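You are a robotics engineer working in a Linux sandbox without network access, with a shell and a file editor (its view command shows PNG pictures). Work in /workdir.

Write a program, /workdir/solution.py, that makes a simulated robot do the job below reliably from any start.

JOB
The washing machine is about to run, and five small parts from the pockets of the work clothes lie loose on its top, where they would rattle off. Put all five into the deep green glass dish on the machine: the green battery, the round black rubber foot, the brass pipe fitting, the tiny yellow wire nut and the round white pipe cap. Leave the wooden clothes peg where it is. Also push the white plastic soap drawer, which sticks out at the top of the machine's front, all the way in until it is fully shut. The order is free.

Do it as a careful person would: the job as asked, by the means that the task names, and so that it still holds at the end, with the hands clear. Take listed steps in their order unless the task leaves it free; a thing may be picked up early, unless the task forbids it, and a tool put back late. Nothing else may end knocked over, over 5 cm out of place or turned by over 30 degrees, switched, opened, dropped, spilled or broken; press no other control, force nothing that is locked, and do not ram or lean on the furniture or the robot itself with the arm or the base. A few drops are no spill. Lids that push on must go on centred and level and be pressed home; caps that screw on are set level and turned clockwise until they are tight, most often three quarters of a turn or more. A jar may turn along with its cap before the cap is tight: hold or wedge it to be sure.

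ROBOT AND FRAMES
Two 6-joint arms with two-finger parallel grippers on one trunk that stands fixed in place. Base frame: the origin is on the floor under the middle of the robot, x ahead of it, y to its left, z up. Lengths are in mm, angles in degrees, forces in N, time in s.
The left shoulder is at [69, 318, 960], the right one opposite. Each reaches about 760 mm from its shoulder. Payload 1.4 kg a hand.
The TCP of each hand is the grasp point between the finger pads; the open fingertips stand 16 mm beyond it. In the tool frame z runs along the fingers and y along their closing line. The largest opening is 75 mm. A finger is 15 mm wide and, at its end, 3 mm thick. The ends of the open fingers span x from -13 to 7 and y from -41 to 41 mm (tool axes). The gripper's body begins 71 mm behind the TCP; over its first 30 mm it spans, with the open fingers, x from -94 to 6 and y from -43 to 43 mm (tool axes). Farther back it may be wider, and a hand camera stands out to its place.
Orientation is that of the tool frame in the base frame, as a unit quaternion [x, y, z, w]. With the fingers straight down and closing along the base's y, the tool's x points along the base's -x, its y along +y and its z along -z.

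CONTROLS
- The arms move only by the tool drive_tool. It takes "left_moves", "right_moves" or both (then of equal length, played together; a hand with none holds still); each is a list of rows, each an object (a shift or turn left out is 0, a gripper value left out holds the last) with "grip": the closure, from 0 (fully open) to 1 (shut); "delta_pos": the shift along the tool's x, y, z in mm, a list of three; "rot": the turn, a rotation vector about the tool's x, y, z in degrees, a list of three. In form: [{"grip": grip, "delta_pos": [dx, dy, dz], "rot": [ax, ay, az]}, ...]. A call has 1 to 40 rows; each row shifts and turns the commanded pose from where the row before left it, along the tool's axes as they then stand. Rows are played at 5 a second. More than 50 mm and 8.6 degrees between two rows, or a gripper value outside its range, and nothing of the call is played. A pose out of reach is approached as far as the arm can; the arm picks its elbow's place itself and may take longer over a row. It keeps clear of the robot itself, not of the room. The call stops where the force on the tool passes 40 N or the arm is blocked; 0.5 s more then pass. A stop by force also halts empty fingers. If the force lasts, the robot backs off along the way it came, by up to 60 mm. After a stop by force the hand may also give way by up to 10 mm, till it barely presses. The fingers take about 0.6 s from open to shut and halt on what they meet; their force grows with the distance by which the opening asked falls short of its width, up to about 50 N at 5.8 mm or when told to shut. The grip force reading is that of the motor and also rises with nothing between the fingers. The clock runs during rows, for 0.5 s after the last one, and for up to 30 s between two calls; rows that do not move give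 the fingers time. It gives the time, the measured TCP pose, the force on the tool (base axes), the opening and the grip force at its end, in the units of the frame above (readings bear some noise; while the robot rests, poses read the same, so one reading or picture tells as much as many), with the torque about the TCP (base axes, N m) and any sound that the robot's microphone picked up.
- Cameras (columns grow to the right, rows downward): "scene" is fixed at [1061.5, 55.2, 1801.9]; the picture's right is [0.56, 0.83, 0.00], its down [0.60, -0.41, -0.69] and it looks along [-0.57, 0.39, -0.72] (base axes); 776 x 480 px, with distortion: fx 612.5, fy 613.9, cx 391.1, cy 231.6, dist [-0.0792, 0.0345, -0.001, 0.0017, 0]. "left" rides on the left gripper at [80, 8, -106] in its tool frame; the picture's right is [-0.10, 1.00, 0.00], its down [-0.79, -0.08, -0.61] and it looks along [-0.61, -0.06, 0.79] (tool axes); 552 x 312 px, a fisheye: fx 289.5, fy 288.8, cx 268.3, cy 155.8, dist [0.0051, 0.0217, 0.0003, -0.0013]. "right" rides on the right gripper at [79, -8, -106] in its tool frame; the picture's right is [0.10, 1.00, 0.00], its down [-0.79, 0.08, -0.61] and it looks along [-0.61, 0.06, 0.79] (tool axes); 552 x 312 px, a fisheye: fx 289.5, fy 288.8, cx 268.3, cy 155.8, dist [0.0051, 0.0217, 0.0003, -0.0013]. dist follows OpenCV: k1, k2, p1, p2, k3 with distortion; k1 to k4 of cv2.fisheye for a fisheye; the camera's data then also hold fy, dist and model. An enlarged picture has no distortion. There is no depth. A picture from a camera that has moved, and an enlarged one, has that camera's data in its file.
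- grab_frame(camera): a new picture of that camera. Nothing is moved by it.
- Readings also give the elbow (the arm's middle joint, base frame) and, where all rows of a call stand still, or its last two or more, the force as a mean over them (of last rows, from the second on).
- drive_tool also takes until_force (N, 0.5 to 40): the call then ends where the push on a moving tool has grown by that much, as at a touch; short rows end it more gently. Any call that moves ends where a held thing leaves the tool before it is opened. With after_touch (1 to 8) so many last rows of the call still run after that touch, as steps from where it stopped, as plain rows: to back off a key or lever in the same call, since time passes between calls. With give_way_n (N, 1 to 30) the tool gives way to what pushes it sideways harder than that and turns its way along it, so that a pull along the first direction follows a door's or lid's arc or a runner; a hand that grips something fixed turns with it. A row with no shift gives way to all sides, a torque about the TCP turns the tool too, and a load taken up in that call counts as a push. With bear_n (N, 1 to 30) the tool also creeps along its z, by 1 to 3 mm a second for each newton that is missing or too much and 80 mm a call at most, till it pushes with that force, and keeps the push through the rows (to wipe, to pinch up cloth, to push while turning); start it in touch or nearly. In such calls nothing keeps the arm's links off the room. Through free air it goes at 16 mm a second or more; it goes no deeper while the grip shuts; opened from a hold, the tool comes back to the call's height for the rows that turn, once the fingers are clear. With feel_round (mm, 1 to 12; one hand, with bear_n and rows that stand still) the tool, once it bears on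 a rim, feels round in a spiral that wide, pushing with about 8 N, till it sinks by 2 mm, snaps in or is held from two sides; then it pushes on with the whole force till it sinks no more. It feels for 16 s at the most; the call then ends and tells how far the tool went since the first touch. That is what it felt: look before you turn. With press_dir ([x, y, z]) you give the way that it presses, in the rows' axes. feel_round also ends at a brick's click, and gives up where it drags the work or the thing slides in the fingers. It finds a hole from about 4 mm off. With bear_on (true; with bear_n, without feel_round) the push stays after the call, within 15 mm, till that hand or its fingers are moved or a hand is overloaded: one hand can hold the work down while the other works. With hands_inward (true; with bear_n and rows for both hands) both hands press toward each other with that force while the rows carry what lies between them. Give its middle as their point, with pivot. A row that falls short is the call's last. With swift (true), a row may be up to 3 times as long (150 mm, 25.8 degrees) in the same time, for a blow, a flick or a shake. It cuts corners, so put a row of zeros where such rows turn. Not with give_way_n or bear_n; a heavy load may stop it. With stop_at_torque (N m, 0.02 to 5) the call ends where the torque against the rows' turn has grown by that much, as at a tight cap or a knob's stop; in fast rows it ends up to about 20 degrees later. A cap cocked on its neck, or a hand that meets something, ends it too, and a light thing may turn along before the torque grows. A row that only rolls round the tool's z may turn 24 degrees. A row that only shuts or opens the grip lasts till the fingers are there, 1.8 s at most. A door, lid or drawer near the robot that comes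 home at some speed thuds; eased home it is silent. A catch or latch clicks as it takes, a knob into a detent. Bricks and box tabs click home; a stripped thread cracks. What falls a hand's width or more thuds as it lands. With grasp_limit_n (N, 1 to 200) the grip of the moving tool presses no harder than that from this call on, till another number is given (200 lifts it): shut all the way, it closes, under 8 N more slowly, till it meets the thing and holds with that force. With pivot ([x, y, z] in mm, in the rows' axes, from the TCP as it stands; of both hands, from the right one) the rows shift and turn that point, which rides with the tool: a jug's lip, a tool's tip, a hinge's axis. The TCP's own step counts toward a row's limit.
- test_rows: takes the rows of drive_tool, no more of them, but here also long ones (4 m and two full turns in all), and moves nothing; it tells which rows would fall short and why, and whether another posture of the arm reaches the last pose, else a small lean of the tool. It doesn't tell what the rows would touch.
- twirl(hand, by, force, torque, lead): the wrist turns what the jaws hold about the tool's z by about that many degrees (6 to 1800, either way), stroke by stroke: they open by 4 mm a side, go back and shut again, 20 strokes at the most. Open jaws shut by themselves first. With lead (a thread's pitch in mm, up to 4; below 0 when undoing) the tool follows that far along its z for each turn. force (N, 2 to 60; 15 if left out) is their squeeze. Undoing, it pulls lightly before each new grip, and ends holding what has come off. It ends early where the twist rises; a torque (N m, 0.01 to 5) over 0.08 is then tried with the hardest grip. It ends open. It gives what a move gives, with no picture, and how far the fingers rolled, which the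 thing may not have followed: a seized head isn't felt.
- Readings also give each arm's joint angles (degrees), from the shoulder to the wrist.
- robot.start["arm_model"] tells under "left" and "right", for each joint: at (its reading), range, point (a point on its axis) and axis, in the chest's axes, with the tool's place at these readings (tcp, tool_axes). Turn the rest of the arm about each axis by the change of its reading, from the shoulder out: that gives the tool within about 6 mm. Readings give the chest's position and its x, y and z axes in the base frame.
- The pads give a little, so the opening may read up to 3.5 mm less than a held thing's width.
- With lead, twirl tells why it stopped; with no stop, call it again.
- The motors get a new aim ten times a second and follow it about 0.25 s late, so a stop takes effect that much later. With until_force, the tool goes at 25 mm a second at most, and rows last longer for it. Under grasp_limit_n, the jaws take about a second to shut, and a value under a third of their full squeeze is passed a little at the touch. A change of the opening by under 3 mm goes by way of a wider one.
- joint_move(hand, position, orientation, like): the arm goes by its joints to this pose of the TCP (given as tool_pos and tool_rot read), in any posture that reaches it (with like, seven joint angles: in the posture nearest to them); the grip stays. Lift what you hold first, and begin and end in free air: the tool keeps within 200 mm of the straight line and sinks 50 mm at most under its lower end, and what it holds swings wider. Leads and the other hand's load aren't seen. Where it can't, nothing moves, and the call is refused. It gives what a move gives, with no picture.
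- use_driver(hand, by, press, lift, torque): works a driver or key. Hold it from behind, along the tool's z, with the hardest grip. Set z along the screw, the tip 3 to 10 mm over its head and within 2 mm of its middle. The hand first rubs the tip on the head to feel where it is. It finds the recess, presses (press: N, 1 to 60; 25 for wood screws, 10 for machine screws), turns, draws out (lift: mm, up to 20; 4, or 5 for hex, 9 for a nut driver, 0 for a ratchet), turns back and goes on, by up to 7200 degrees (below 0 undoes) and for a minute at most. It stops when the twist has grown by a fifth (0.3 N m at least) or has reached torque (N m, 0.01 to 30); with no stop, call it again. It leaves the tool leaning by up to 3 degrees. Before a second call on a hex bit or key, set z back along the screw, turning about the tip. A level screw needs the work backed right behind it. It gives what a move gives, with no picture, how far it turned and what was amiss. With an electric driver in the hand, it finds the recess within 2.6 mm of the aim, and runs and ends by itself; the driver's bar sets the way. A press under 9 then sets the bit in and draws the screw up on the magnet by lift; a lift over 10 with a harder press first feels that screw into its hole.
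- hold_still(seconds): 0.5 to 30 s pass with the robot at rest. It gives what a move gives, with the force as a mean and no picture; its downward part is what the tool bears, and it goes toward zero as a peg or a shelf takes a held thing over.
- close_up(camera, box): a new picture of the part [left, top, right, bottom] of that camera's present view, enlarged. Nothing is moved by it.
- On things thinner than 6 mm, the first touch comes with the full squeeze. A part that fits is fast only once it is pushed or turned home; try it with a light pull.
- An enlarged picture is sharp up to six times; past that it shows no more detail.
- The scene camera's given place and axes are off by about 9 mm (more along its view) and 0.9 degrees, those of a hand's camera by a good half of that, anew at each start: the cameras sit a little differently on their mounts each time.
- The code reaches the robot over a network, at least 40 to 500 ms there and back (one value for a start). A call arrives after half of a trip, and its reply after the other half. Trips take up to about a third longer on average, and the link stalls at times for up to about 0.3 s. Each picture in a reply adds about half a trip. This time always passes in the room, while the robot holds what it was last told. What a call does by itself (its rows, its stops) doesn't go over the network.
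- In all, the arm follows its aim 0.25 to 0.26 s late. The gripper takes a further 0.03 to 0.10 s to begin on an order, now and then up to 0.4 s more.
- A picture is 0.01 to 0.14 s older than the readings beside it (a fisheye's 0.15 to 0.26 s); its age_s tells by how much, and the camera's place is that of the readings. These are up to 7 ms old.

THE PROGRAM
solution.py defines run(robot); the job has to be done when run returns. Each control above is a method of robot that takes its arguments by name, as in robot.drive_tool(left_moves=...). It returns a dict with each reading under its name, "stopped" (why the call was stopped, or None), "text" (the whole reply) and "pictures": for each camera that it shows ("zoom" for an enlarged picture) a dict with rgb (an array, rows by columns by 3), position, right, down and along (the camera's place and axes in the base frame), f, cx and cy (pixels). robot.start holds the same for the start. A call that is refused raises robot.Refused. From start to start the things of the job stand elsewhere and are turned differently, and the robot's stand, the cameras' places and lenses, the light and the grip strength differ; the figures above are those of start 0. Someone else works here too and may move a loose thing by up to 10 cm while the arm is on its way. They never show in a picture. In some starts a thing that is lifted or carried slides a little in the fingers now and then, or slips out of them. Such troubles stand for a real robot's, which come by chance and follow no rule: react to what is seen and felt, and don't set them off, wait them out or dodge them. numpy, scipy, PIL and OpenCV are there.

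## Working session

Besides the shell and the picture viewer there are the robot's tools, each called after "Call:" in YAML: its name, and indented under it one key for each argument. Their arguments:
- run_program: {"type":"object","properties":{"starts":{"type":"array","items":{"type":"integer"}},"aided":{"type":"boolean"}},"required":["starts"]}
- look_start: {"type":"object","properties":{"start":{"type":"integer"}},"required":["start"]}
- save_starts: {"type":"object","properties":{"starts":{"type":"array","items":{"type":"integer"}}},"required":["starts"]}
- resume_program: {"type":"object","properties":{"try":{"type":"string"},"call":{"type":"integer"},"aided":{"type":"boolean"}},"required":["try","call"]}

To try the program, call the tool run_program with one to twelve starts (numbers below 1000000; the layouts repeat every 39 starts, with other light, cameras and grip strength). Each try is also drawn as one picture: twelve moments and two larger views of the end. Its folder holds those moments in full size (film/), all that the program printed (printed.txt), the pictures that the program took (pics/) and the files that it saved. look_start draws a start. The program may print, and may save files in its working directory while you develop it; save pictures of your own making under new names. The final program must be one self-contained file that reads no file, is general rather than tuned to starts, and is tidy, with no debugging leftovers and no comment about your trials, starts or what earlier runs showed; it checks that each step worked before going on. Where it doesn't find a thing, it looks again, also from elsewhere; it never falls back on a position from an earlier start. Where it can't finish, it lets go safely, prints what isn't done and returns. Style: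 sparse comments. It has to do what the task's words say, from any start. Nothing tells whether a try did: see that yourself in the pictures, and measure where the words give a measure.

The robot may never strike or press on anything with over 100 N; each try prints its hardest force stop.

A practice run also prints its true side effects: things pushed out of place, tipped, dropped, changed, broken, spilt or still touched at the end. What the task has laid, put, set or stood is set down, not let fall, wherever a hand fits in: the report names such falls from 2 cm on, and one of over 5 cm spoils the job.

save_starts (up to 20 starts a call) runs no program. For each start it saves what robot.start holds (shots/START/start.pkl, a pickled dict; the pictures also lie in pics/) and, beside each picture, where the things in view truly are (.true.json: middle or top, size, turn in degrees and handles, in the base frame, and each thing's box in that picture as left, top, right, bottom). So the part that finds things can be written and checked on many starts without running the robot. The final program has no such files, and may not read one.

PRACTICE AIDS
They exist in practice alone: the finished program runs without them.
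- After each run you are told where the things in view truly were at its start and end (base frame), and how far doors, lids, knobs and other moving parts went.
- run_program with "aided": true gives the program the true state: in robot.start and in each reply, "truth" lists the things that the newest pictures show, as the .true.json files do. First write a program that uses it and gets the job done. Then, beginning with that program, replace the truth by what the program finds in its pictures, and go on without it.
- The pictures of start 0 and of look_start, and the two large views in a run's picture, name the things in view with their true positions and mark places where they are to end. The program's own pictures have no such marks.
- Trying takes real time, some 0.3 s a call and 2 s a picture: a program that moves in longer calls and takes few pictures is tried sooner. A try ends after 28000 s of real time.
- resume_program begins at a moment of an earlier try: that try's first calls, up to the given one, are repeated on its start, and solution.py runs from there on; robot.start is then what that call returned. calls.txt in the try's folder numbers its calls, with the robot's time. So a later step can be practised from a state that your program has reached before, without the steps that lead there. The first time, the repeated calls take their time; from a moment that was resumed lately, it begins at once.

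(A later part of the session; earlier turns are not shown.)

View /workdir/view/sheet1.png

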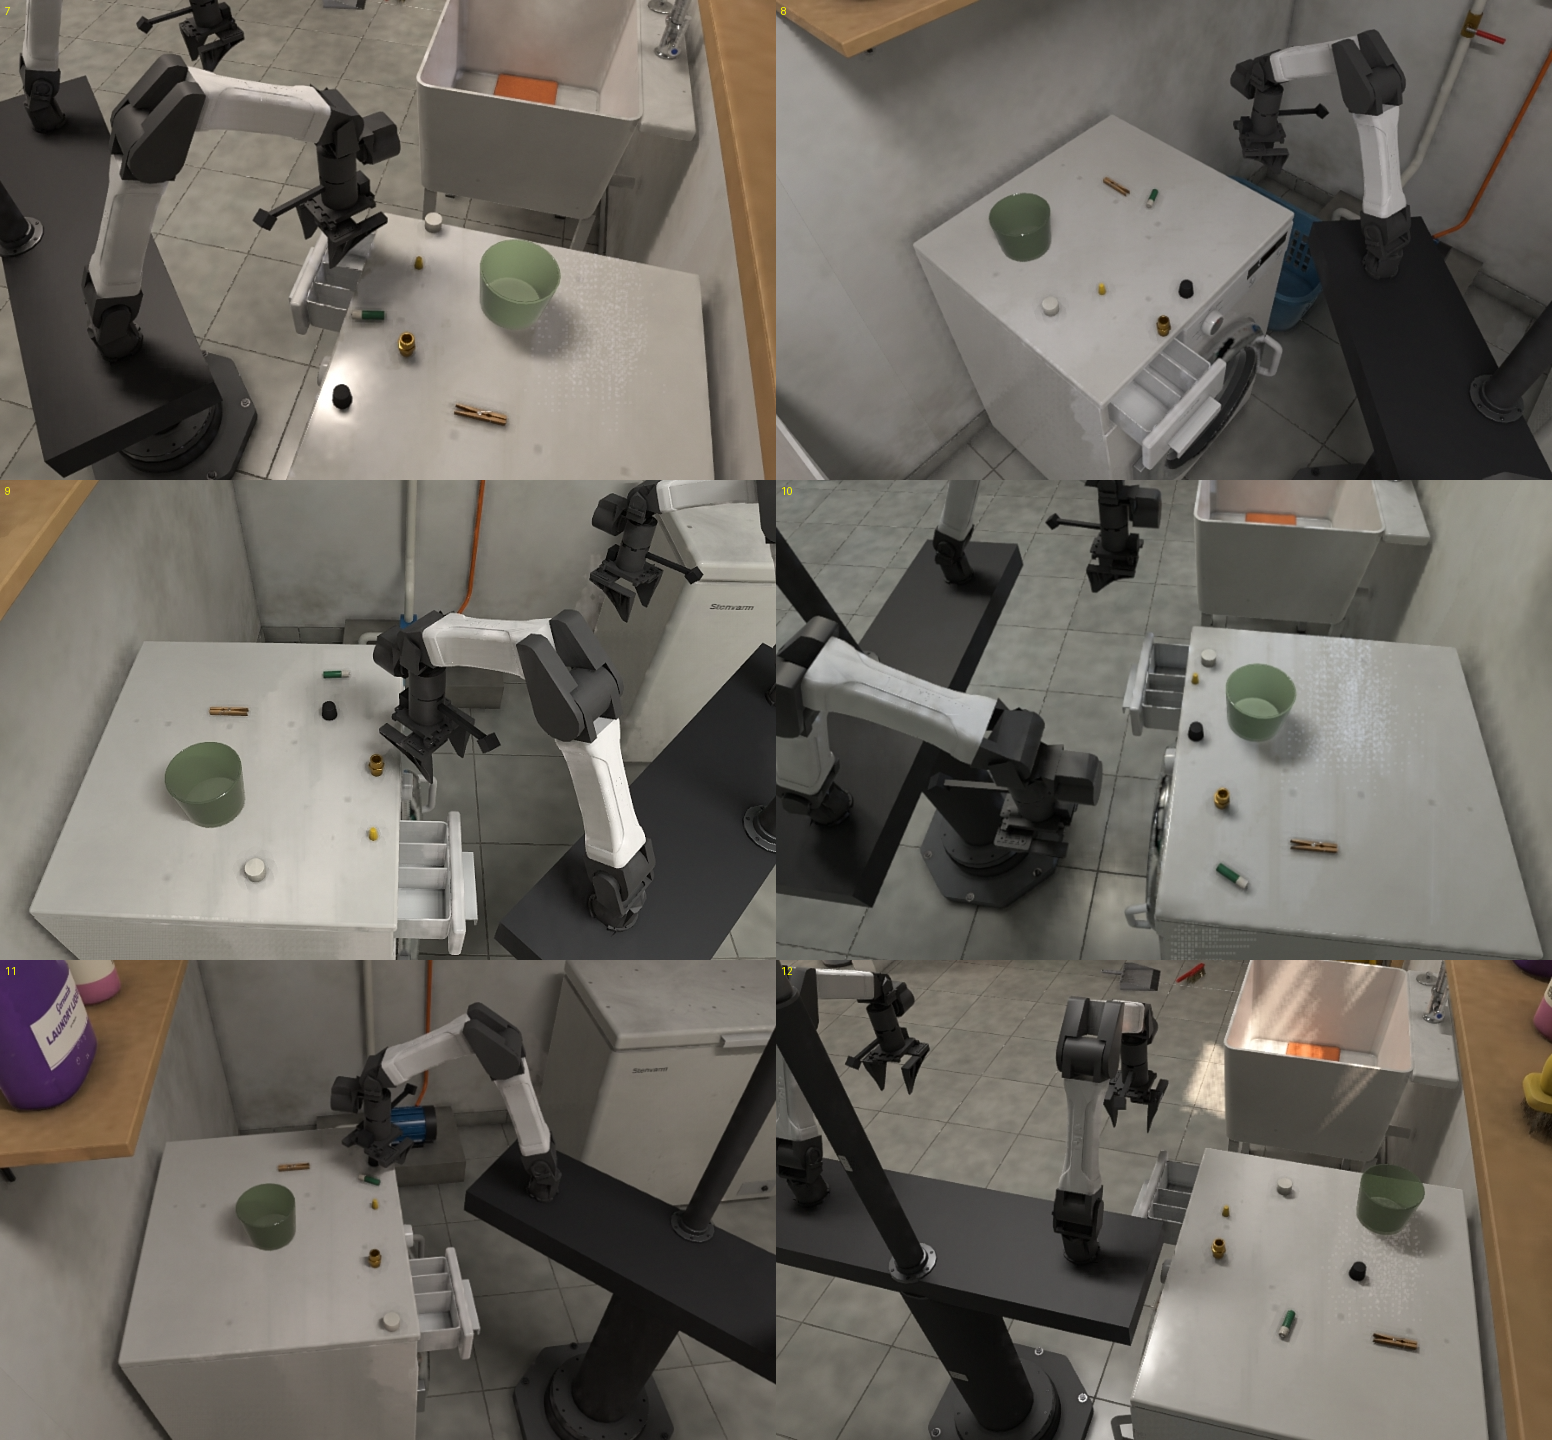

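```bash
cd /workdir; python3 -c "
import json,os,pickle,numpy as np
for s in range(40):
    if not os.path.exists(f'shots/{s}/start.pkl'): continue
    d=pickle.load(open(f'shots/{s}/start.pkl','rb'))
    T=json.load(open(f'shots/{s}/pics/000_scene.true.json'))['things']
    print(s,'L',d['left_tool_pos'],'R',d['right_tool_pos'],'cam',d['pictures']['scene']['position'],d['pictures']['scene']['along'],d['pictures']['scene']['f'],d['chest position'])
    o=[]
    for t in T:
        if 'size' in t: o.append('%s %s %s y%d t%d'%(t['name'].split()[-1],[int(x) for x in t['centre']],[int(x) for x in t['size']],t['yaw'],t['tilt']))
        else: o.append('%s %s h%s ax%s now%s'%(t['name'].split()[-1],t['centre'],t['handles'],t['axis'],t['now']))
    print('    ',' | '.join(o))
"
```

```text
0 L [188.2, 626.0, 882.2] R [397.4, -300.9, 883.5] cam [1061.5   55.2 1801.9] [-0.5706  0.3887 -0.7234] 612.5 [-0.0, 0.1, 959.9]
     battery [566, 429, 857] [50, 14, 14] y-164 t0 | dish [605, 604, 893] [120, 114, 85] y113 t0 | foot [468, 498, 863] [30, 30, 26] y7 t0 | nipple [425, 527, 868] [21, 18, 36] y43 t0 | nut [446, 569, 861] [16, 16, 22] y-172 t0 | cap [369, 614, 861] [30, 30, 22] y4 t0 | drawer [362.0, 483.0, 770.0] h[[284.0, 412.0, 751.0]] ax[-0.71, -0.71, 0.0] now100.0 | dial [495.0, 361.0, 776.0] h[[494.0, 360.0, 776.0]] ax[0.71, 0.71, 0.0] now-0.0
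1 L [396.8, 299.7, 885.7] R [86.2, -642.3, 882.8] cam [ 798.8  520.8 1532.6] [-0.3451 -0.8285 -0.4411] 612.5 [-0.0, -0.0, 960.1]
     battery [306, -681, 857] [50, 14, 14] y138 t0 | dish [514, -664, 893] [120, 114, 85] y-97 t0 | foot [240, -591, 863] [30, 30, 26] y170 t0 | nipple [356, -566, 868] [21, 18, 36] y23 t0 | nut [418, -422, 861] [16, 16, 22] y-150 t0 | cap [486, -488, 861] [30, 30, 22] y26 t0 | drawer [447.0, -326.0, 770.0] h[[376.0, -249.0, 751.0]] ax[-0.71, 0.71, 0.0] now100.0 | button [148.0, -650.0, 760.0] h[[146.0, -648.0, 760.0]] ax[0.71, -0.71, 0.0] now-0.0 | button [222.0, -575.0, 760.0] h[[221.0, -574.0, 760.0]] ax[0.71, -0.71, 0.0] now-0.0 | peg [373, -758, 855] [72, 12, 10] y-45 t0 | dial [326.0, -460.0, 776.0] h[[324.0, -459.0, 776.0]] ax[0.71, -0.71, 0.0] now-0.0
2 L [394.3, 299.2, 889.1] R [397.4, -303.0, 884.1] cam [ 644.6  572.3 1588. ] [-0.087  -0.7963 -0.5986] 547.9 [-0.1, 0.2, 960.0]
     battery [547, -212, 857] [50, 14, 14] y-11 t0 | dish [758, -406, 893] [120, 114, 85] y10 t0 | foot [486, -252, 863] [30, 30, 26] y-37 t0 | nipple [676, -218, 868] [21, 18, 36] y92 t0 | nut [716, -143, 861] [16, 16, 22] y12 t0 | cap [658, -69, 861] [30, 30, 22] y-88 t0 | drawer [589.0, -44.0, 770.0] h[[518.0, 34.0, 751.0]] ax[-0.71, 0.71, 0.0] now100.0 | button [363.0, -293.0, 760.0] h[[362.0, -291.0, 760.0]] ax[0.71, -0.71, 0.0] now-0.0 | button [289.0, -367.0, 760.0] h[[288.0, -366.0, 760.0]] ax[0.71, -0.71, 0.0] now-0.0 | dial [467.0, -177.0, 776.0] h[[466.0, -176.0, 776.0]] ax[0.71, -0.71, 0.0] now-0.0 | peg [646, -505, 855] [72, 12, 10] y-45 t0
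3 L [397.9, 300.3, 886.0] R [271.4, -587.4, 885.4] cam [ 421.6  452.6 1758. ] [ 0.1068 -0.6327 -0.767 ] 597.0 [-0.1, 0.0, 960.0]
     battery [648, -426, 857] [50, 14, 14] y28 t0 | dish [643, -271, 893] [120, 114, 85] y-74 t0 | foot [602, -158, 863] [30, 30, 26] y-175 t0 | nipple [664, -164, 868] [21, 18, 36] y172 t0 | nut [579, -53, 861] [16, 16, 22] y153 t0 | cap [722, -157, 861] [30, 30, 22] y-70 t0 | drawer [547.0, 36.0, 770.0] h[[442.0, 40.0, 751.0]] ax[-1.0, 0.0, 0.0] now100.0 | button [564.0, -405.0, 760.0] h[[562.0, -405.0, 760.0]] ax[1.0, 0.0, 0.0] now-0.0 | button [564.0, -300.0, 760.0] h[[562.0, -300.0, 760.0]] ax[1.0, 0.0, 0.0] now-0.0
4 L [396.3, 297.3, 888.1] R [396.7, -303.7, 884.3] cam [ 500.9 -528.5 1683.9] [ 0.0875  0.4932 -0.8655] 575.7 [-0.2, -0.1, 960.1]
     battery [699, -345, 857] [50, 14, 14] y-5 t0 | dish [784, -114, 893] [120, 114, 85] y-55 t0 | foot [598, -341, 863] [30, 30, 26] y-80 t0 | nipple [681, -254, 868] [21, 18, 36] y145 t0 | nut [674, 15, 861] [16, 16, 22] y-74 t0 | cap [634, -74, 861] [30, 30, 22] y-128 t0 | drawer [547.0, 86.0, 770.0] h[[442.0, 90.0, 751.0]] ax[-1.0, 0.0, 0.0] now100.0 | button [564.0, -355.0, 760.0] h[[562.0, -355.0, 760.0]] ax[1.0, 0.0, 0.0] now-0.0 | button [564.0, -250.0, 760.0] h[[562.0, -250.0, 760.0]] ax[1.0, 0.0, 0.0] now-0.0 | dial [556.0, -95.0, 776.0] h[[554.0, -95.0, 776.0]] ax[1.0, 0.0, 0.0] now-0.0 | peg [800, -324, 855] [72, 12, 10] y0 t0
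5 L [398.6, 299.7, 885.2] R [397.3, -300.6, 884.3] cam [ 693.6 -499.3 1629.3] [-0.1546  0.5535 -0.8184] 612.5 [0.0, 0.1, 960.1]
     battery [735, -191, 857] [50, 14, 14] y107 t0 | dish [738, -58, 893] [120, 114, 85] y-160 t0 | foot [587, -205, 863] [30, 30, 26] y-127 t0 | nipple [593, -67, 868] [21, 18, 36] y-87 t0 | nut [637, -32, 861] [16, 16, 22] y-160 t0 | cap [702, 77, 861] [30, 30, 22] y-63 t0 | drawer [547.0, 136.0, 770.0] h[[442.0, 140.0, 751.0]] ax[-1.0, 0.0, 0.0] now100.0 | button [564.0, -305.0, 760.0] h[[562.0, -305.0, 760.0]] ax[1.0, 0.0, 0.0] now-0.0 | button [564.0, -200.0, 760.0] h[[562.0, -200.0, 760.0]] ax[1.0, 0.0, 0.0] now-0.0 | dial [556.0, -45.0, 776.0] h[[554.0, -45.0, 776.0]] ax[1.0, 0.0, 0.0] now-0.0 | peg [800, -200, 855] [72, 12, 10] y0 t0
7 L [396.3, 301.6, 885.8] R [398.3, -302.9, 884.5] cam [ 176.5 -916.7 1666.2] [ 0.3151  0.564  -0.7633] 612.5 [0.2, 0.1, 960.0]
     battery [411, -445, 857] [50, 14, 14] y148 t0 | dish [621, -535, 893] [120, 114, 85] y35 t0 | foot [312, -547, 863] [30, 30, 26] y120 t0 | nipple [431, -525, 868] [21, 18, 36] y-144 t0 | nut [532, -399, 861] [16, 16, 22] y130 t0 | cap [600, -338, 861] [30, 30, 22] y-36 t0 | drawer [447.0, -326.0, 770.0] h[[376.0, -249.0, 751.0]] ax[-0.71, 0.71, 0.0] now100.0 | dial [326.0, -460.0, 776.0] h[[324.0, -459.0, 776.0]] ax[0.71, -0.71, 0.0] now-0.0 | peg [466, -665, 855] [72, 12, 10] y-45 t0
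8 L [396.4, 302.6, 884.8] R [208.7, -619.8, 881.8] cam [ 552.2  432.8 1751.1] [-0.0425 -0.6844 -0.7279] 602.3 [-0.1, 0.0, 960.1]
     battery [498, -529, 857] [50, 14, 14] y69 t0 | dish [764, -421, 893] [120, 114, 85] y47 t0 | foot [450, -272, 863] [30, 30, 26] y-28 t0 | nipple [500, -186, 868] [21, 18, 36] y127 t0 | nut [610, -284, 861] [16, 16, 22] y29 t0 | cap [704, -249, 861] [30, 30, 22] y94 t0 | drawer [518.0, -114.0, 770.0] h[[447.0, -37.0, 751.0]] ax[-0.71, 0.71, 0.0] now100.0 | button [218.0, -437.0, 760.0] h[[217.0, -436.0, 760.0]] ax[0.71, -0.71, 0.0] now-0.0 | button [293.0, -363.0, 760.0] h[[291.0, -362.0, 760.0]] ax[0.71, -0.71, 0.0] now-0.0 | peg [576, -576, 855] [72, 12, 10] y-45 t0 | dial [396.0, -248.0, 776.0] h[[395.0, -246.0, 776.0]] ax[0.71, -0.71, 0.0] now-0.0
9 L [398.2, 300.3, 884.9] R [397.9, -299.5, 884.3] cam [  23.2  782.1 1708.3] [ 0.483  -0.4485 -0.7521] 612.5 [-0.0, 0.1, 960.0]
     battery [706, 281, 857] [50, 14, 14] y-130 t0 | dish [622, 617, 893] [120, 114, 85] y117 t0 | foot [639, 354, 863] [30, 30, 26] y95 t0 | nipple [483, 378, 868] [21, 18, 36] y-156 t0 | nut [393, 468, 861] [16, 16, 22] y157 t0 | cap [467, 641, 861] [30, 30, 22] y41 t0 | drawer [326.0, 447.0, 770.0] h[[249.0, 376.0, 751.0]] ax[-0.71, -0.71, 0.0] now100.0 | dial [460.0, 326.0, 776.0] h[[459.0, 324.0, 776.0]] ax[0.71, 0.71, 0.0] now-0.0 | button [575.0, 222.0, 760.0] h[[574.0, 221.0, 760.0]] ax[0.71, 0.71, 0.0] now-0.0 | button [650.0, 148.0, 760.0] h[[648.0, 146.0, 760.0]] ax[0.71, 0.71, 0.0] now-0.0 | peg [771, 489, 855] [72, 12, 10] y45 t0
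10 L [398.8, 297.6, 885.0] R [398.0, -296.9, 884.1] cam [ 664.6 -588.9 1623. ] [-0.0744  0.5953 -0.8   ] 510.9 [0.0, 0.0, 960.1]
     battery [726, -330, 857] [50, 14, 14] y-30 t0 | dish [754, -32, 893] [120, 114, 85] y-5 t0 | foot [650, -79, 863] [30, 30, 26] y15 t0 | nipple [703, -209, 868] [21, 18, 36] y-54 t0 | nut [638, 44, 861] [16, 16, 22] y174 t0 | cap [660, 98, 861] [30, 30, 22] y-172 t0 | drawer [597.0, 86.0, 770.0] h[[492.0, 90.0, 751.0]] ax[-1.0, 0.0, 0.0] now100.0 | button [614.0, -250.0, 760.0] h[[612.0, -250.0, 760.0]] ax[1.0, 0.0, 0.0] now-0.0 | button [614.0, -355.0, 760.0] h[[612.0, -355.0, 760.0]] ax[1.0, 0.0, 0.0] now-0.0 | dial [606.0, -95.0, 776.0] h[[604.0, -95.0, 776.0]] ax[1.0, 0.0, 0.0] now-0.0
11 L [399.5, 297.9, 885.8] R [190.8, -625.6, 884.6] cam [ 973.9   29.2 1835.6] [-0.5253 -0.4296 -0.7345] 612.5 [-0.1, 0.1, 960.0]
     battery [269, -622, 857] [50, 14, 14] y-75 t0 | dish [508, -689, 893] [120, 114, 85] y107 t0 | foot [214, -655, 863] [30, 30, 26] y-40 t0 | nipple [436, -465, 868] [21, 18, 36] y123 t0 | nut [319, -564, 861] [16, 16, 22] y-63 t0 | cap [525, -351, 861] [30, 30, 22] y-168 t0 | drawer [412.0, -362.0, 770.0] h[[341.0, -284.0, 751.0]] ax[-0.71, 0.71, 0.0] now100.0 | button [186.0, -611.0, 760.0] h[[185.0, -610.0, 760.0]] ax[0.71, -0.71, 0.0] now-0.0 | button [112.0, -685.0, 760.0] h[[111.0, -684.0, 760.0]] ax[0.71, -0.71, 0.0] now-0.0 | dial [290.0, -495.0, 776.0] h[[289.0, -494.0, 776.0]] ax[0.71, -0.71, 0.0] now-0.0 | peg [344, -788, 855] [72, 12, 10] y-45 t0
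12 L [399.1, 298.4, 885.8] R [397.9, -299.2, 884.8] cam [-584.5 -632.9 1781.9] [ 0.6626  0.157  -0.7323] 612.5 [0.0, -0.1, 960.0]
     battery [-8, -694, 857] [50, 14, 14] y168 t0 | dish [285, -850, 893] [120, 114, 85] y47 t0 | foot [128, -807, 863] [30, 30, 26] y142 t0 | nipple [115, -551, 868] [21, 18, 36] y-69 t0 | nut [216, -547, 861] [16, 16, 22] y-48 t0 | cap [308, -652, 861] [30, 30, 22] y-111 t0 | drawer [286.0, -447.0, 770.0] h[[290.0, -342.0, 751.0]] ax[0.0, 1.0, 0.0] now100.0 | dial [105.0, -456.0, 776.0] h[[105.0, -454.0, 776.0]] ax[0.0, -1.0, 0.0] now-0.0
13 L [399.7, 301.8, 885.8] R [397.3, -302.2, 884.5] cam [  15.3 -888.  1817.2] [ 0.3756  0.3995 -0.8362] 565.9 [-0.1, -0.1, 960.2]
     battery [310, -776, 857] [50, 14, 14] y105 t0 | dish [494, -750, 893] [120, 114, 85] y-25 t0 | foot [309, -699, 863] [30, 30, 26] y-94 t0 | nipple [450, -527, 868] [21, 18, 36] y29 t0 | nut [523, -474, 861] [16, 16, 22] y-94 t0 | cap [540, -543, 861] [30, 30, 22] y-84 t0 | drawer [483.0, -362.0, 770.0] h[[412.0, -284.0, 751.0]] ax[-0.71, 0.71, 0.0] now100.0 | dial [361.0, -495.0, 776.0] h[[360.0, -494.0, 776.0]] ax[0.71, -0.71, 0.0] now-0.0 | button [257.0, -611.0, 760.0] h[[256.0, -610.0, 760.0]] ax[0.71, -0.71, 0.0] now-0.0
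14 L [393.2, 299.8, 889.0] R [397.6, -301.6, 884.6] cam [ 297.   452.9 1640.6] [ 0.3127 -0.6505 -0.6921] 527.8 [-0.0, 0.0, 960.2]
     battery [588, -216, 857] [50, 14, 14] y44 t0 | dish [823, -190, 893] [120, 114, 85] y-141 t0 | foot [697, -314, 863] [30, 30, 26] y87 t0 | nipple [580, -114, 868] [21, 18, 36] y14 t0 | nut [588, 44, 861] [16, 16, 22] y-9 t0 | cap [627, -49, 861] [30, 30, 22] y-66 t0 | drawer [547.0, 36.0, 770.0] h[[442.0, 40.0, 751.0]] ax[-1.0, 0.0, 0.0] now100.0 | button [564.0, -300.0, 760.0] h[[562.0, -300.0, 760.0]] ax[1.0, 0.0, 0.0] now-0.0 | button [564.0, -405.0, 760.0] h[[562.0, -405.0, 760.0]] ax[1.0, 0.0, 0.0] now-0.0 | dial [556.0, -145.0, 776.0] h[[554.0, -145.0, 776.0]] ax[1.0, 0.0, 0.0] now-0.0 | peg [800, -338, 855] [72, 12, 10] y0 t0
15 L [397.5, 300.6, 885.5] R [397.2, -302.3, 884.4] cam [ -13.   788.4 1742.5] [ 0.4564 -0.4148 -0.7872] 612.5 [-0.1, 0.1, 960.0]
     battery [561, 271, 857] [50, 14, 14] y63 t0 | dish [650, 595, 893] [120, 114, 85] y97 t0 | foot [537, 385, 863] [30, 30, 26] y-150 t0 | nipple [367, 477, 868] [21, 18, 36] y-171 t0 | nut [335, 600, 861] [16, 16, 22] y-17 t0 | cap [413, 424, 861] [30, 30, 22] y-100 t0 | drawer [326.0, 447.0, 770.0] h[[249.0, 376.0, 751.0]] ax[-0.71, -0.71, 0.0] now100.0 | dial [460.0, 326.0, 776.0] h[[459.0, 324.0, 776.0]] ax[0.71, 0.71, 0.0] now-0.0 | button [575.0, 222.0, 760.0] h[[574.0, 221.0, 760.0]] ax[0.71, 0.71, 0.0] now-0.0 | button [650.0, 148.0, 760.0] h[[648.0, 146.0, 760.0]] ax[0.71, 0.71, 0.0] now-0.0 | peg [769, 486, 855] [72, 12, 10] y45 t0
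16 L [397.1, 299.8, 884.7] R [395.2, -297.8, 884.0] cam [ 515.2 -489.3 1655.9] [ 0.0666  0.5495 -0.8329] 599.8 [-0.0, -0.0, 959.9]
     battery [714, -239, 857] [50, 14, 14] y-65 t0 | dish [763, -92, 893] [120, 114, 85] y65 t0 | foot [624, -243, 863] [30, 30, 26] y-27 t0 | nipple [584, -113, 868] [21, 18, 36] y-155 t0 | nut [622, -64, 861] [16, 16, 22] y64 t0 | cap [718, 81, 861] [30, 30, 22] y-155 t0 | drawer [547.0, 186.0, 770.0] h[[442.0, 190.0, 751.0]] ax[-1.0, 0.0, 0.0] now100.0 | button [564.0, -255.0, 760.0] h[[562.0, -255.0, 760.0]] ax[1.0, 0.0, 0.0] now-0.0 | button [564.0, -150.0, 760.0] h[[562.0, -150.0, 760.0]] ax[1.0, 0.0, 0.0] now-0.0 | dial [556.0, 5.0, 776.0] h[[554.0, 5.0, 776.0]] ax[1.0, 0.0, 0.0] now-0.0 | peg [800, -281, 855] [72, 12, 10] y0 t0
17 L [398.7, 302.4, 885.7] R [187.4, -625.8, 882.2] cam [ 113.8 -829.7 1810.8] [ 0.3524  0.4814 -0.8025] 612.5 [-0.0, -0.3, 960.0]
     battery [400, -517, 857] [50, 14, 14] y-27 t0 | dish [629, -527, 893] [120, 114, 85] y48 t0 | foot [517, -353, 863] [30, 30, 26] y-23 t0 | nipple [450, -371, 868] [21, 18, 36] y-82 t0 | nut [570, -344, 861] [16, 16, 22] y100 t0 | cap [598, -420, 861] [30, 30, 22] y-137 t0 | drawer [447.0, -326.0, 770.0] h[[376.0, -249.0, 751.0]] ax[-0.71, 0.71, 0.0] now100.0 | button [222.0, -575.0, 760.0] h[[221.0, -574.0, 760.0]] ax[0.71, -0.71, 0.0] now-0.0 | button [148.0, -650.0, 760.0] h[[146.0, -648.0, 760.0]] ax[0.71, -0.71, 0.0] now-0.0 | dial [326.0, -460.0, 776.0] h[[324.0, -459.0, 776.0]] ax[0.71, -0.71, 0.0] now-0.0 | peg [475, -656, 855] [72, 12, 10] y-45 t0
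18 L [397.1, 303.1, 885.4] R [397.5, -299.6, 884.5] cam [ 840.6  840.4 1774.9] [-0.2138 -0.7472 -0.6292] 612.5 [-0.0, -0.1, 960.0]
     battery [687, -297, 857] [50, 14, 14] y-49 t0 | dish [785, -194, 893] [120, 114, 85] y-95 t0 | foot [593, -307, 863] [30, 30, 26] y141 t0 | nipple [638, -114, 868] [21, 18, 36] y-157 t0 | nut [676, -42, 861] [16, 16, 22] y131 t0 | cap [602, -8, 861] [30, 30, 22] y109 t0 | drawer [547.0, 86.0, 770.0] h[[442.0, 90.0, 751.0]] ax[-1.0, 0.0, 0.0] now100.0 | button [564.0, -250.0, 760.0] h[[562.0, -250.0, 760.0]] ax[1.0, 0.0, 0.0] now-0.0 | button [564.0, -355.0, 760.0] h[[562.0, -355.0, 760.0]] ax[1.0, 0.0, 0.0] now-0.0 | dial [556.0, -95.0, 776.0] h[[554.0, -95.0, 776.0]] ax[1.0, 0.0, 0.0] now-0.0 | peg [800, -363, 855] [72, 12, 10] y0 t0
19 L [189.0, 624.2, 881.5] R [398.4, -298.0, 884.2] cam [ 463.7 -593.9 1558.3] [-0.0578  0.891  -0.4503] 612.5 [-0.2, 0.1, 959.9]
     battery [646, 364, 857] [50, 14, 14] y-115 t0 | dish [622, 518, 893] [120, 114, 85] y106 t0 | foot [558, 344, 863] [30, 30, 26] y-129 t0 | nipple [484, 449, 868] [21, 18, 36] y20 t0 | nut [470, 361, 861] [16, 16, 22] y141 t0 | cap [371, 489, 861] [30, 30, 22] y10 t0 | drawer [362.0, 412.0, 770.0] h[[284.0, 341.0, 751.0]] ax[-0.71, -0.71, 0.0] now100.0
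20 L [396.8, 302.6, 885.7] R [188.2, -627.1, 881.9] cam [ 447.   452.5 1743.8] [-0.0218 -0.7842 -0.6201] 612.5 [-0.0, -0.1, 960.0]
     battery [356, -583, 857] [50, 14, 14] y-81 t0 | dish [544, -587, 893] [120, 114, 85] y-15 t0 | foot [435, -540, 863] [30, 30, 26] y131 t0 | nipple [501, -473, 868] [21, 18, 36] y-45 t0 | nut [593, -436, 861] [16, 16, 22] y-14 t0 | cap [665, -438, 861] [30, 30, 22] y12 t0 | drawer [483.0, -362.0, 770.0] h[[412.0, -284.0, 751.0]] ax[-0.71, 0.71, 0.0] now100.0 | button [183.0, -685.0, 760.0] h[[182.0, -684.0, 760.0]] ax[0.71, -0.71, 0.0] now-0.0 | button [257.0, -611.0, 760.0] h[[256.0, -610.0, 760.0]] ax[0.71, -0.71, 0.0] now-0.0 | dial [361.0, -495.0, 776.0] h[[360.0, -494.0, 776.0]] ax[0.71, -0.71, 0.0] now-0.0 | peg [495, -707, 855] [72, 12, 10] y-45 t0
21 L [396.6, 299.7, 884.6] R [396.1, -300.8, 884.4] cam [ 560.4 -718.9 1981.6] [ 0.0075  0.5011 -0.8653] 612.5 [0.0, -0.1, 960.1]
     battery [712, -356, 857] [50, 14, 14] y176 t0 | dish [757, -197, 893] [120, 114, 85] y-157 t0 | foot [598, -197, 863] [30, 30, 26] y-161 t0 | nipple [611, -140, 868] [21, 18, 36] y145 t0 | nut [674, -49, 861] [16, 16, 22] y-119 t0 | cap [640, 26, 861] [30, 30, 22] y39 t0 | drawer [547.0, 36.0, 770.0] h[[442.0, 40.0, 751.0]] ax[-1.0, 0.0, 0.0] now100.0 | button [564.0, -300.0, 760.0] h[[562.0, -300.0, 760.0]] ax[1.0, 0.0, 0.0] now-0.0 | button [564.0, -405.0, 760.0] h[[562.0, -405.0, 760.0]] ax[1.0, 0.0, 0.0] now-0.0 | dial [556.0, -145.0, 776.0] h[[554.0, -145.0, 776.0]] ax[1.0, 0.0, 0.0] now-0.0 | peg [800, -329, 855] [72, 12, 10] y0 t0
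22 L [398.7, 298.1, 886.0] R [198.2, -623.3, 881.8] cam [ 515.6  557.2 1603.7] [-0.0671 -0.8079 -0.5854] 575.4 [-0.1, -0.2, 959.9]
     battery [359, -487, 857] [50, 14, 14] y-134 t0 | dish [653, -471, 893] [120, 114, 85] y-89 t0 | foot [484, -252, 863] [30, 30, 26] y74 t0 | nipple [533, -281, 868] [21, 18, 36] y111 t0 | nut [687, -345, 861] [16, 16, 22] y-2 t0 | cap [593, -190, 861] [30, 30, 22] y163 t0 | drawer [518.0, -114.0, 770.0] h[[447.0, -37.0, 751.0]] ax[-0.71, 0.71, 0.0] now100.0 | button [218.0, -437.0, 760.0] h[[217.0, -436.0, 760.0]] ax[0.71, -0.71, 0.0] now-0.0 | button [293.0, -363.0, 760.0] h[[291.0, -362.0, 760.0]] ax[0.71, -0.71, 0.0] now-0.0 | peg [571, -571, 855] [72, 12, 10] y-45 t0 | dial [396.0, -248.0, 776.0] h[[395.0, -246.0, 776.0]] ax[0.71, -0.71, 0.0] now-0.0
23 L [187.4, 625.0, 881.8] R [397.8, -299.5, 884.2] cam [1098.5  -74.1 1703.5] [-0.5856  0.4719 -0.6591] 612.5 [0.1, -0.0, 960.0]
     battery [619, 357, 857] [50, 14, 14] y166 t0 | dish [601, 569, 893] [120, 114, 85] y-95 t0 | foot [531, 450, 863] [30, 30, 26] y-69 t0 | nipple [474, 486, 868] [21, 18, 36] y-2 t0 | nut [392, 606, 861] [16, 16, 22] y-17 t0 | cap [431, 637, 861] [30, 30, 22] y170 t0 | drawer [326.0, 518.0, 770.0] h[[249.0, 447.0, 751.0]] ax[-0.71, -0.71, 0.0] now100.0 | dial [460.0, 396.0, 776.0] h[[459.0, 395.0, 776.0]] ax[0.71, 0.71, 0.0] now-0.0
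24 L [396.4, 299.7, 885.0] R [398.7, -299.1, 884.7] cam [-236.2 1083.  1691.7] [ 0.5474 -0.612  -0.5708] 612.5 [0.1, 0.0, 960.1]
     battery [774, 235, 857] [50, 14, 14] y-142 t0 | dish [644, 508, 893] [120, 114, 85] y137 t0 | foot [630, 387, 863] [30, 30, 26] y-17 t0 | nipple [542, 412, 868] [21, 18, 36] y-148 t0 | nut [410, 499, 861] [16, 16, 22] y119 t0 | cap [458, 602, 861] [30, 30, 22] y-49 t0 | drawer [362.0, 483.0, 770.0] h[[284.0, 412.0, 751.0]] ax[-0.71, -0.71, 0.0] now100.0 | dial [495.0, 361.0, 776.0] h[[494.0, 360.0, 776.0]] ax[0.71, 0.71, 0.0] now-0.0 | button [611.0, 257.0, 760.0] h[[610.0, 256.0, 760.0]] ax[0.71, 0.71, 0.0] now-0.0 | button [685.0, 183.0, 760.0] h[[684.0, 182.0, 760.0]] ax[0.71, 0.71, 0.0] now-0.0 | peg [818, 384, 855] [72, 12, 10] y45 t0
25 L [397.8, 300.3, 884.6] R [396.0, -298.2, 884.0] cam [-255.5  370.5 1667.7] [ 0.7218 -0.1304 -0.6797] 576.7 [-0.1, 0.1, 959.8]
     battery [532, 455, 857] [50, 14, 14] y-82 t0 | dish [636, 551, 893] [120, 114, 85] y-57 t0 | foot [421, 481, 863] [30, 30, 26] y31 t0 | nipple [453, 427, 868] [21, 18, 36] y-101 t0 | nut [422, 405, 861] [16, 16, 22] y109 t0 | cap [469, 658, 861] [30, 30, 22] y-131 t0 | drawer [326.0, 447.0, 770.0] h[[249.0, 376.0, 751.0]] ax[-0.71, -0.71, 0.0] now100.0 | dial [460.0, 326.0, 776.0] h[[459.0, 324.0, 776.0]] ax[0.71, 0.71, 0.0] now-0.0 | button [575.0, 222.0, 760.0] h[[574.0, 221.0, 760.0]] ax[0.71, 0.71, 0.0] now-0.0 | button [650.0, 148.0, 760.0] h[[648.0, 146.0, 760.0]] ax[0.71, 0.71, 0.0] now-0.0 | peg [746, 463, 855] [72, 12, 10] y45 t0 | door [471.0, 326.0, 442.0] h[[562.0, 128.0, 442.0]] ax[0.0, 0.0, -1.0] now0.0
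26 L [399.2, 299.6, 884.9] R [397.2, -300.8, 884.1] cam [ 728.1 -462.9 1687.7] [-0.1398  0.4742 -0.8692] 557.0 [-0.1, 0.0, 960.1]
     battery [588, -319, 857] [50, 14, 14] y157 t0 | dish [772, -96, 893] [120, 114, 85] y169 t0 | foot [612, -55, 863] [30, 30, 26] y-134 t0 | nipple [616, 21, 868] [21, 18, 36] y170 t0 | nut [721, 0, 861] [16, 16, 22] y39 t0 | cap [654, 77, 861] [30, 30, 22] y-22 t0 | drawer [547.0, 86.0, 770.0] h[[442.0, 90.0, 751.0]] ax[-1.0, 0.0, 0.0] now100.0 | button [564.0, -250.0, 760.0] h[[562.0, -250.0, 760.0]] ax[1.0, 0.0, 0.0] now-0.0 | button [564.0, -355.0, 760.0] h[[562.0, -355.0, 760.0]] ax[1.0, 0.0, 0.0] now-0.0 | dial [556.0, -95.0, 776.0] h[[554.0, -95.0, 776.0]] ax[1.0, 0.0, 0.0] now-0.0 | peg [800, -247, 855] [72, 12, 10] y0 t0
27 L [188.1, 626.7, 883.5] R [397.8, -300.0, 884.7] cam [ 997.4 -256.8 1671.1] [-0.5074  0.631  -0.5869] 612.5 [-0.0, 0.1, 960.0]
     battery [587, 386, 857] [50, 14, 14] y-147 t0 | dish [639, 547, 893] [120, 114, 85] y-46 t0 | foot [542, 593, 863] [30, 30, 26] y-146 t0 | nipple [368, 613, 868] [21, 18, 36] y36 t0 | nut [435, 613, 861] [16, 16, 22] y-171 t0 | cap [458, 668, 861] [30, 30, 22] y-114 t0 | drawer [326.0, 518.0, 770.0] h[[249.0, 447.0, 751.0]] ax[-0.71, -0.71, 0.0] now100.0 | dial [460.0, 396.0, 776.0] h[[459.0, 395.0, 776.0]] ax[0.71, 0.71, 0.0] now-0.0
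28 L [397.9, 302.4, 885.5] R [187.9, -627.2, 882.2] cam [ 655.7  555.2 1566.3] [-0.219  -0.8525 -0.4747] 612.5 [0.0, -0.1, 959.8]
     battery [249, -597, 857] [50, 14, 14] y46 t0 | dish [545, -596, 893] [120, 114, 85] y-128 t0 | foot [421, -572, 863] [30, 30, 26] y15 t0 | nipple [430, -390, 868] [21, 18, 36] y-9 t0 | nut [496, -349, 861] [16, 16, 22] y-84 t0 | cap [559, -392, 861] [30, 30, 22] y-13 t0 | drawer [447.0, -326.0, 770.0] h[[376.0, -249.0, 751.0]] ax[-0.71, 0.71, 0.0] now100.0 | button [148.0, -650.0, 760.0] h[[146.0, -648.0, 760.0]] ax[0.71, -0.71, 0.0] now-0.0 | button [222.0, -575.0, 760.0] h[[221.0, -574.0, 760.0]] ax[0.71, -0.71, 0.0] now-0.0 | dial [326.0, -460.0, 776.0] h[[324.0, -459.0, 776.0]] ax[0.71, -0.71, 0.0] now-0.0 | peg [447, -684, 855] [72, 12, 10] y-45 t0
29 L [398.7, 300.4, 885.4] R [188.9, -626.4, 883.6] cam [ 498.1  440.5 1755.7] [-0.0717 -0.7751 -0.6277] 612.5 [-0.2, 0.1, 960.1]
     battery [337, -627, 857] [50, 14, 14] y-33 t0 | dish [549, -668, 893] [120, 114, 85] y-52 t0 | foot [363, -501, 863] [30, 30, 26] y11 t0 | nipple [659, -540, 868] [21, 18, 36] y169 t0 | nut [560, -525, 861] [16, 16, 22] y-147 t0 | cap [590, -427, 861] [30, 30, 22] y74 t0 | drawer [447.0, -326.0, 770.0] h[[376.0, -249.0, 751.0]] ax[-0.71, 0.71, 0.0] now100.0 | button [148.0, -650.0, 760.0] h[[146.0, -648.0, 760.0]] ax[0.71, -0.71, 0.0] now-0.0 | button [222.0, -575.0, 760.0] h[[221.0, -574.0, 760.0]] ax[0.71, -0.71, 0.0] now-0.0 | dial [326.0, -460.0, 776.0] h[[324.0, -459.0, 776.0]] ax[0.71, -0.71, 0.0] now-0.0 | peg [535, -817, 855] [72, 12, 10] y-45 t0
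30 L [401.0, 303.0, 890.2] R [254.3, -595.8, 886.5] cam [ 684.4  499.5 1736.1] [-0.1838 -0.6492 -0.7381] 612.5 [-0.1, -0.0, 960.0]
     battery [642, -429, 857] [50, 14, 14] y-24 t0 | dish [726, -303, 893] [120, 114, 85] y-107 t0 | foot [610, -342, 863] [30, 30, 26] y-61 t0 | nipple [639, -130, 868] [21, 18, 36] y-151 t0 | nut [696, -202, 861] [16, 16, 22] y162 t0 | cap [733, -153, 861] [30, 30, 22] y-50 t0 | drawer [547.0, 36.0, 770.0] h[[442.0, 40.0, 751.0]] ax[-1.0, 0.0, 0.0] now100.0 | button [564.0, -405.0, 760.0] h[[562.0, -405.0, 760.0]] ax[1.0, 0.0, 0.0] now-0.0 | button [564.0, -300.0, 760.0] h[[562.0, -300.0, 760.0]] ax[1.0, 0.0, 0.0] now-0.0
31 L [398.1, 299.1, 892.4] R [399.6, -302.2, 889.0] cam [ 759.3  473.5 1628.5] [-0.2523 -0.6097 -0.7514] 612.5 [-0.0, 0.1, 959.9]
     battery [634, -226, 857] [50, 14, 14] y15 t0 | dish [750, -40, 893] [120, 114, 85] y-13 t0 | foot [627, -158, 863] [30, 30, 26] y-167 t0 | nipple [586, -96, 868] [21, 18, 36] y-164 t0 | nut [575, 134, 861] [16, 16, 22] y175 t0 | cap [643, 76, 861] [30, 30, 22] y104 t0 | drawer [547.0, 36.0, 770.0] h[[442.0, 40.0, 751.0]] ax[-1.0, 0.0, 0.0] now100.0 | button [564.0, -300.0, 760.0] h[[562.0, -300.0, 760.0]] ax[1.0, 0.0, 0.0] now-0.0 | button [564.0, -405.0, 760.0] h[[562.0, -405.0, 760.0]] ax[1.0, 0.0, 0.0] now-0.0 | dial [556.0, -145.0, 776.0] h[[554.0, -145.0, 776.0]] ax[1.0, 0.0, 0.0] now-0.0 | peg [825, -250, 855] [72, 12, 10] y0 t0
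32 L [397.5, 299.1, 885.4] R [396.8, -302.4, 884.6] cam [ 290.2 -776.  1827.6] [ 0.2062  0.6485 -0.7328] 612.5 [-0.1, -0.1, 960.0]
     battery [620, -289, 857] [50, 14, 14] y165 t0 | dish [720, -28, 893] [120, 114, 85] y86 t0 | foot [708, -276, 863] [30, 30, 26] y-132 t0 | nipple [657, -234, 868] [21, 18, 36] y-62 t0 | nut [635, 33, 861] [16, 16, 22] y-152 t0 | cap [680, -124, 861] [30, 30, 22] y113 t0 | drawer [547.0, 136.0, 770.0] h[[442.0, 140.0, 751.0]] ax[-1.0, 0.0, 0.0] now100.0 | button [564.0, -305.0, 760.0] h[[562.0, -305.0, 760.0]] ax[1.0, 0.0, 0.0] now-0.0 | button [564.0, -200.0, 760.0] h[[562.0, -200.0, 760.0]] ax[1.0, 0.0, 0.0] now-0.0 | dial [556.0, -45.0, 776.0] h[[554.0, -45.0, 776.0]] ax[1.0, 0.0, 0.0] now-0.0 | peg [800, -314, 855] [72, 12, 10] y0 t0
33 L [396.7, 299.3, 885.2] R [396.0, -300.3, 884.8] cam [ 710.1  613.2 1491.3] [-0.144  -0.8426 -0.5189] 574.0 [-0.1, -0.0, 959.9]
     battery [377, -315, 857] [50, 14, 14] y-22 t0 | dish [810, -334, 893] [120, 114, 85] y-135 t0 | foot [679, -335, 863] [30, 30, 26] y-22 t0 | nipple [712, -153, 868] [21, 18, 36] y179 t0 | nut [624, -77, 861] [16, 16, 22] y132 t0 | cap [742, -70, 861] [30, 30, 22] y48 t0 | drawer [589.0, -44.0, 770.0] h[[518.0, 34.0, 751.0]] ax[-0.71, 0.71, 0.0] now100.0 | button [363.0, -293.0, 760.0] h[[362.0, -291.0, 760.0]] ax[0.71, -0.71, 0.0] now-0.0 | button [289.0, -367.0, 760.0] h[[288.0, -366.0, 760.0]] ax[0.71, -0.71, 0.0] now-0.0 | dial [467.0, -177.0, 776.0] h[[466.0, -176.0, 776.0]] ax[0.71, -0.71, 0.0] now-0.0 | peg [626, -484, 855] [72, 12, 10] y-45 t0
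34 L [396.7, 300.7, 885.6] R [187.3, -625.3, 882.8] cam [ 970.   243.9 1745.5] [-0.4714 -0.6089 -0.638 ] 612.5 [-0.1, 0.1, 960.0]
     battery [409, -705, 857] [50, 14, 14] y17 t0 | dish [614, -643, 893] [120, 114, 85] y8 t0 | foot [368, -590, 863] [30, 30, 26] y-128 t0 | nipple [647, -504, 868] [21, 18, 36] y-160 t0 | nut [671, -537, 861] [16, 16, 22] y-26 t0 | cap [569, -431, 861] [30, 30, 22] y45 t0 | drawer [447.0, -326.0, 770.0] h[[376.0, -249.0, 751.0]] ax[-0.71, 0.71, 0.0] now100.0 | button [222.0, -575.0, 760.0] h[[221.0, -574.0, 760.0]] ax[0.71, -0.71, 0.0] now-0.0 | button [148.0, -650.0, 760.0] h[[146.0, -648.0, 760.0]] ax[0.71, -0.71, 0.0] now-0.0 | dial [326.0, -460.0, 776.0] h[[324.0, -459.0, 776.0]] ax[0.71, -0.71, 0.0] now-0.0 | peg [548, -831, 855] [72, 12, 10] y-45 t0
35 L [397.0, 297.9, 884.6] R [399.7, -300.8, 884.2] cam [ 568.9  560.4 1599.9] [-0.043  -0.7584 -0.6503] 585.5 [-0.1, -0.0, 959.8]
     battery [706, -343, 857] [50, 14, 14] y-120 t0 | dish [758, -223, 893] [120, 114, 85] y66 t0 | foot [616, -267, 863] [30, 30, 26] y45 t0 | nipple [580, -118, 868] [21, 18, 36] y25 t0 | nut [578, -40, 861] [16, 16, 22] y63 t0 | cap [695, -101, 861] [30, 30, 22] y-22 t0 | drawer [547.0, 36.0, 770.0] h[[442.0, 40.0, 751.0]] ax[-1.0, 0.0, 0.0] now100.0 | button [564.0, -300.0, 760.0] h[[562.0, -300.0, 760.0]] ax[1.0, 0.0, 0.0] now-0.0 | button [564.0, -405.0, 760.0] h[[562.0, -405.0, 760.0]] ax[1.0, 0.0, 0.0] now-0.0 | dial [556.0, -145.0, 776.0] h[[554.0, -145.0, 776.0]] ax[1.0, 0.0, 0.0] now-0.0 | peg [800, -404, 855] [72, 12, 10] y0 t0
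36 L [398.1, 298.4, 884.9] R [397.9, -301.0, 883.7] cam [ 637.   752.8 1914.8] [-0.0565 -0.6664 -0.7434] 612.5 [-0.0, -0.2, 959.8]
     battery [731, -280, 857] [50, 14, 14] y-55 t0 | dish [817, -144, 893] [120, 114, 85] y-111 t0 | foot [653, -330, 863] [30, 30, 26] y108 t0 | nipple [697, -199, 868] [21, 18, 36] y170 t0 | nut [683, -37, 861] [16, 16, 22] y-65 t0 | cap [641, 109, 861] [30, 30, 22] y100 t0 | drawer [547.0, 86.0, 770.0] h[[442.0, 90.0, 751.0]] ax[-1.0, 0.0, 0.0] now100.0 | button [564.0, -250.0, 760.0] h[[562.0, -250.0, 760.0]] ax[1.0, 0.0, 0.0] now-0.0 | button [564.0, -355.0, 760.0] h[[562.0, -355.0, 760.0]] ax[1.0, 0.0, 0.0] now-0.0 | dial [556.0, -95.0, 776.0] h[[554.0, -95.0, 776.0]] ax[1.0, 0.0, 0.0] now-0.0 | peg [800, -329, 855] [72, 12, 10] y0 t0
37 L [397.8, 300.4, 885.4] R [267.8, -589.4, 887.9] cam [ 472.6 -991.7 1525.5] [ 0.1236  0.8327 -0.5398] 612.5 [-0.0, -0.2, 959.9]
     battery [668, -369, 857] [50, 14, 14] y-53 t0 | dish [810, -252, 893] [120, 114, 85] y67 t0 | foot [658, -246, 863] [30, 30, 26] y-159 t0 | nipple [637, -319, 868] [21, 18, 36] y-151 t0 | nut [700, -134, 861] [16, 16, 22] y-41 t0 | cap [674, -34, 861] [30, 30, 22] y-76 t0 | drawer [547.0, 36.0, 770.0] h[[442.0, 40.0, 751.0]] ax[-1.0, 0.0, 0.0] now100.0 | button [564.0, -405.0, 760.0] h[[562.0, -405.0, 760.0]] ax[1.0, 0.0, 0.0] now-0.0 | button [564.0, -300.0, 760.0] h[[562.0, -300.0, 760.0]] ax[1.0, 0.0, 0.0] now-0.0
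38 L [398.4, 299.7, 885.4] R [397.6, -302.4, 884.5] cam [ 704.4  503.4 1625.4] [-0.189  -0.6643 -0.7232] 612.5 [0.1, 0.1, 960.1]
     battery [615, -291, 857] [50, 14, 14] y-11 t0 | dish [760, -94, 893] [120, 114, 85] y177 t0 | foot [610, -185, 863] [30, 30, 26] y-88 t0 | nipple [578, -26, 868] [21, 18, 36] y38 t0 | nut [667, -73, 861] [16, 16, 22] y-180 t0 | cap [656, 75, 861] [30, 30, 22] y-46 t0 | drawer [547.0, 36.0, 770.0] h[[442.0, 40.0, 751.0]] ax[-1.0, 0.0, 0.0] now100.0 | button [564.0, -300.0, 760.0] h[[562.0, -300.0, 760.0]] ax[1.0, 0.0, 0.0] now-0.0 | button [564.0, -405.0, 760.0] h[[562.0, -405.0, 760.0]] ax[1.0, 0.0, 0.0] now-0.0 | dial [556.0, -145.0, 776.0] h[[554.0, -145.0, 776.0]] ax[1.0, 0.0, 0.0] now-0.0 | peg [800, -312, 855] [72, 12, 10] y0 t0
39 L [187.8, 626.2, 882.5] R [397.7, -298.9, 883.5] cam [1137.7   45.1 1728.1] [-0.6368  0.4008 -0.6586] 612.5 [-0.1, -0.1, 959.9]
     battery [566, 429, 857] [50, 14, 14] y-164 t0 | dish [605, 604, 893] [120, 114, 85] y113 t0 | foot [468, 498, 863] [30, 30, 26] y7 t0 | nipple [425, 527, 868] [21, 18, 36] y43 t0 | nut [446, 569, 861] [16, 16, 22] y-172 t0 | cap [369, 614, 861] [30, 30, 22] y4 t0 | drawer [362.0, 483.0, 770.0] h[[284.0, 412.0, 751.0]] ax[-0.71, -0.71, 0.0] now100.0 | dial [495.0, 361.0, 776.0] h[[494.0, 360.0, 776.0]] ax[0.71, 0.71, 0.0] now-0.0
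```

```bash
cd /workdir; python3 -c "
from PIL import Image, ImageDraw
import os
S=[s for s in range(13,39) if os.path.exists(f'shots/{s}/start.pkl')]
for k in range(0,len(S),16):
    im=Image.new('RGB',(485*4,300*4))
    for i,s in enumerate(S[k:k+16]):
        a=Image.open(f'shots/{s}/pics/000_scene.png').convert('RGB').resize((485,300),Image.LANCZOS); ImageDraw.Draw(a).text((5,5),str(s),fill=(255,255,0))
        im.paste(a,((i%4)*485,(i//4)*300))
    im.save(f'view/small{k//16}.png')
"
```

```text
(no output)
```

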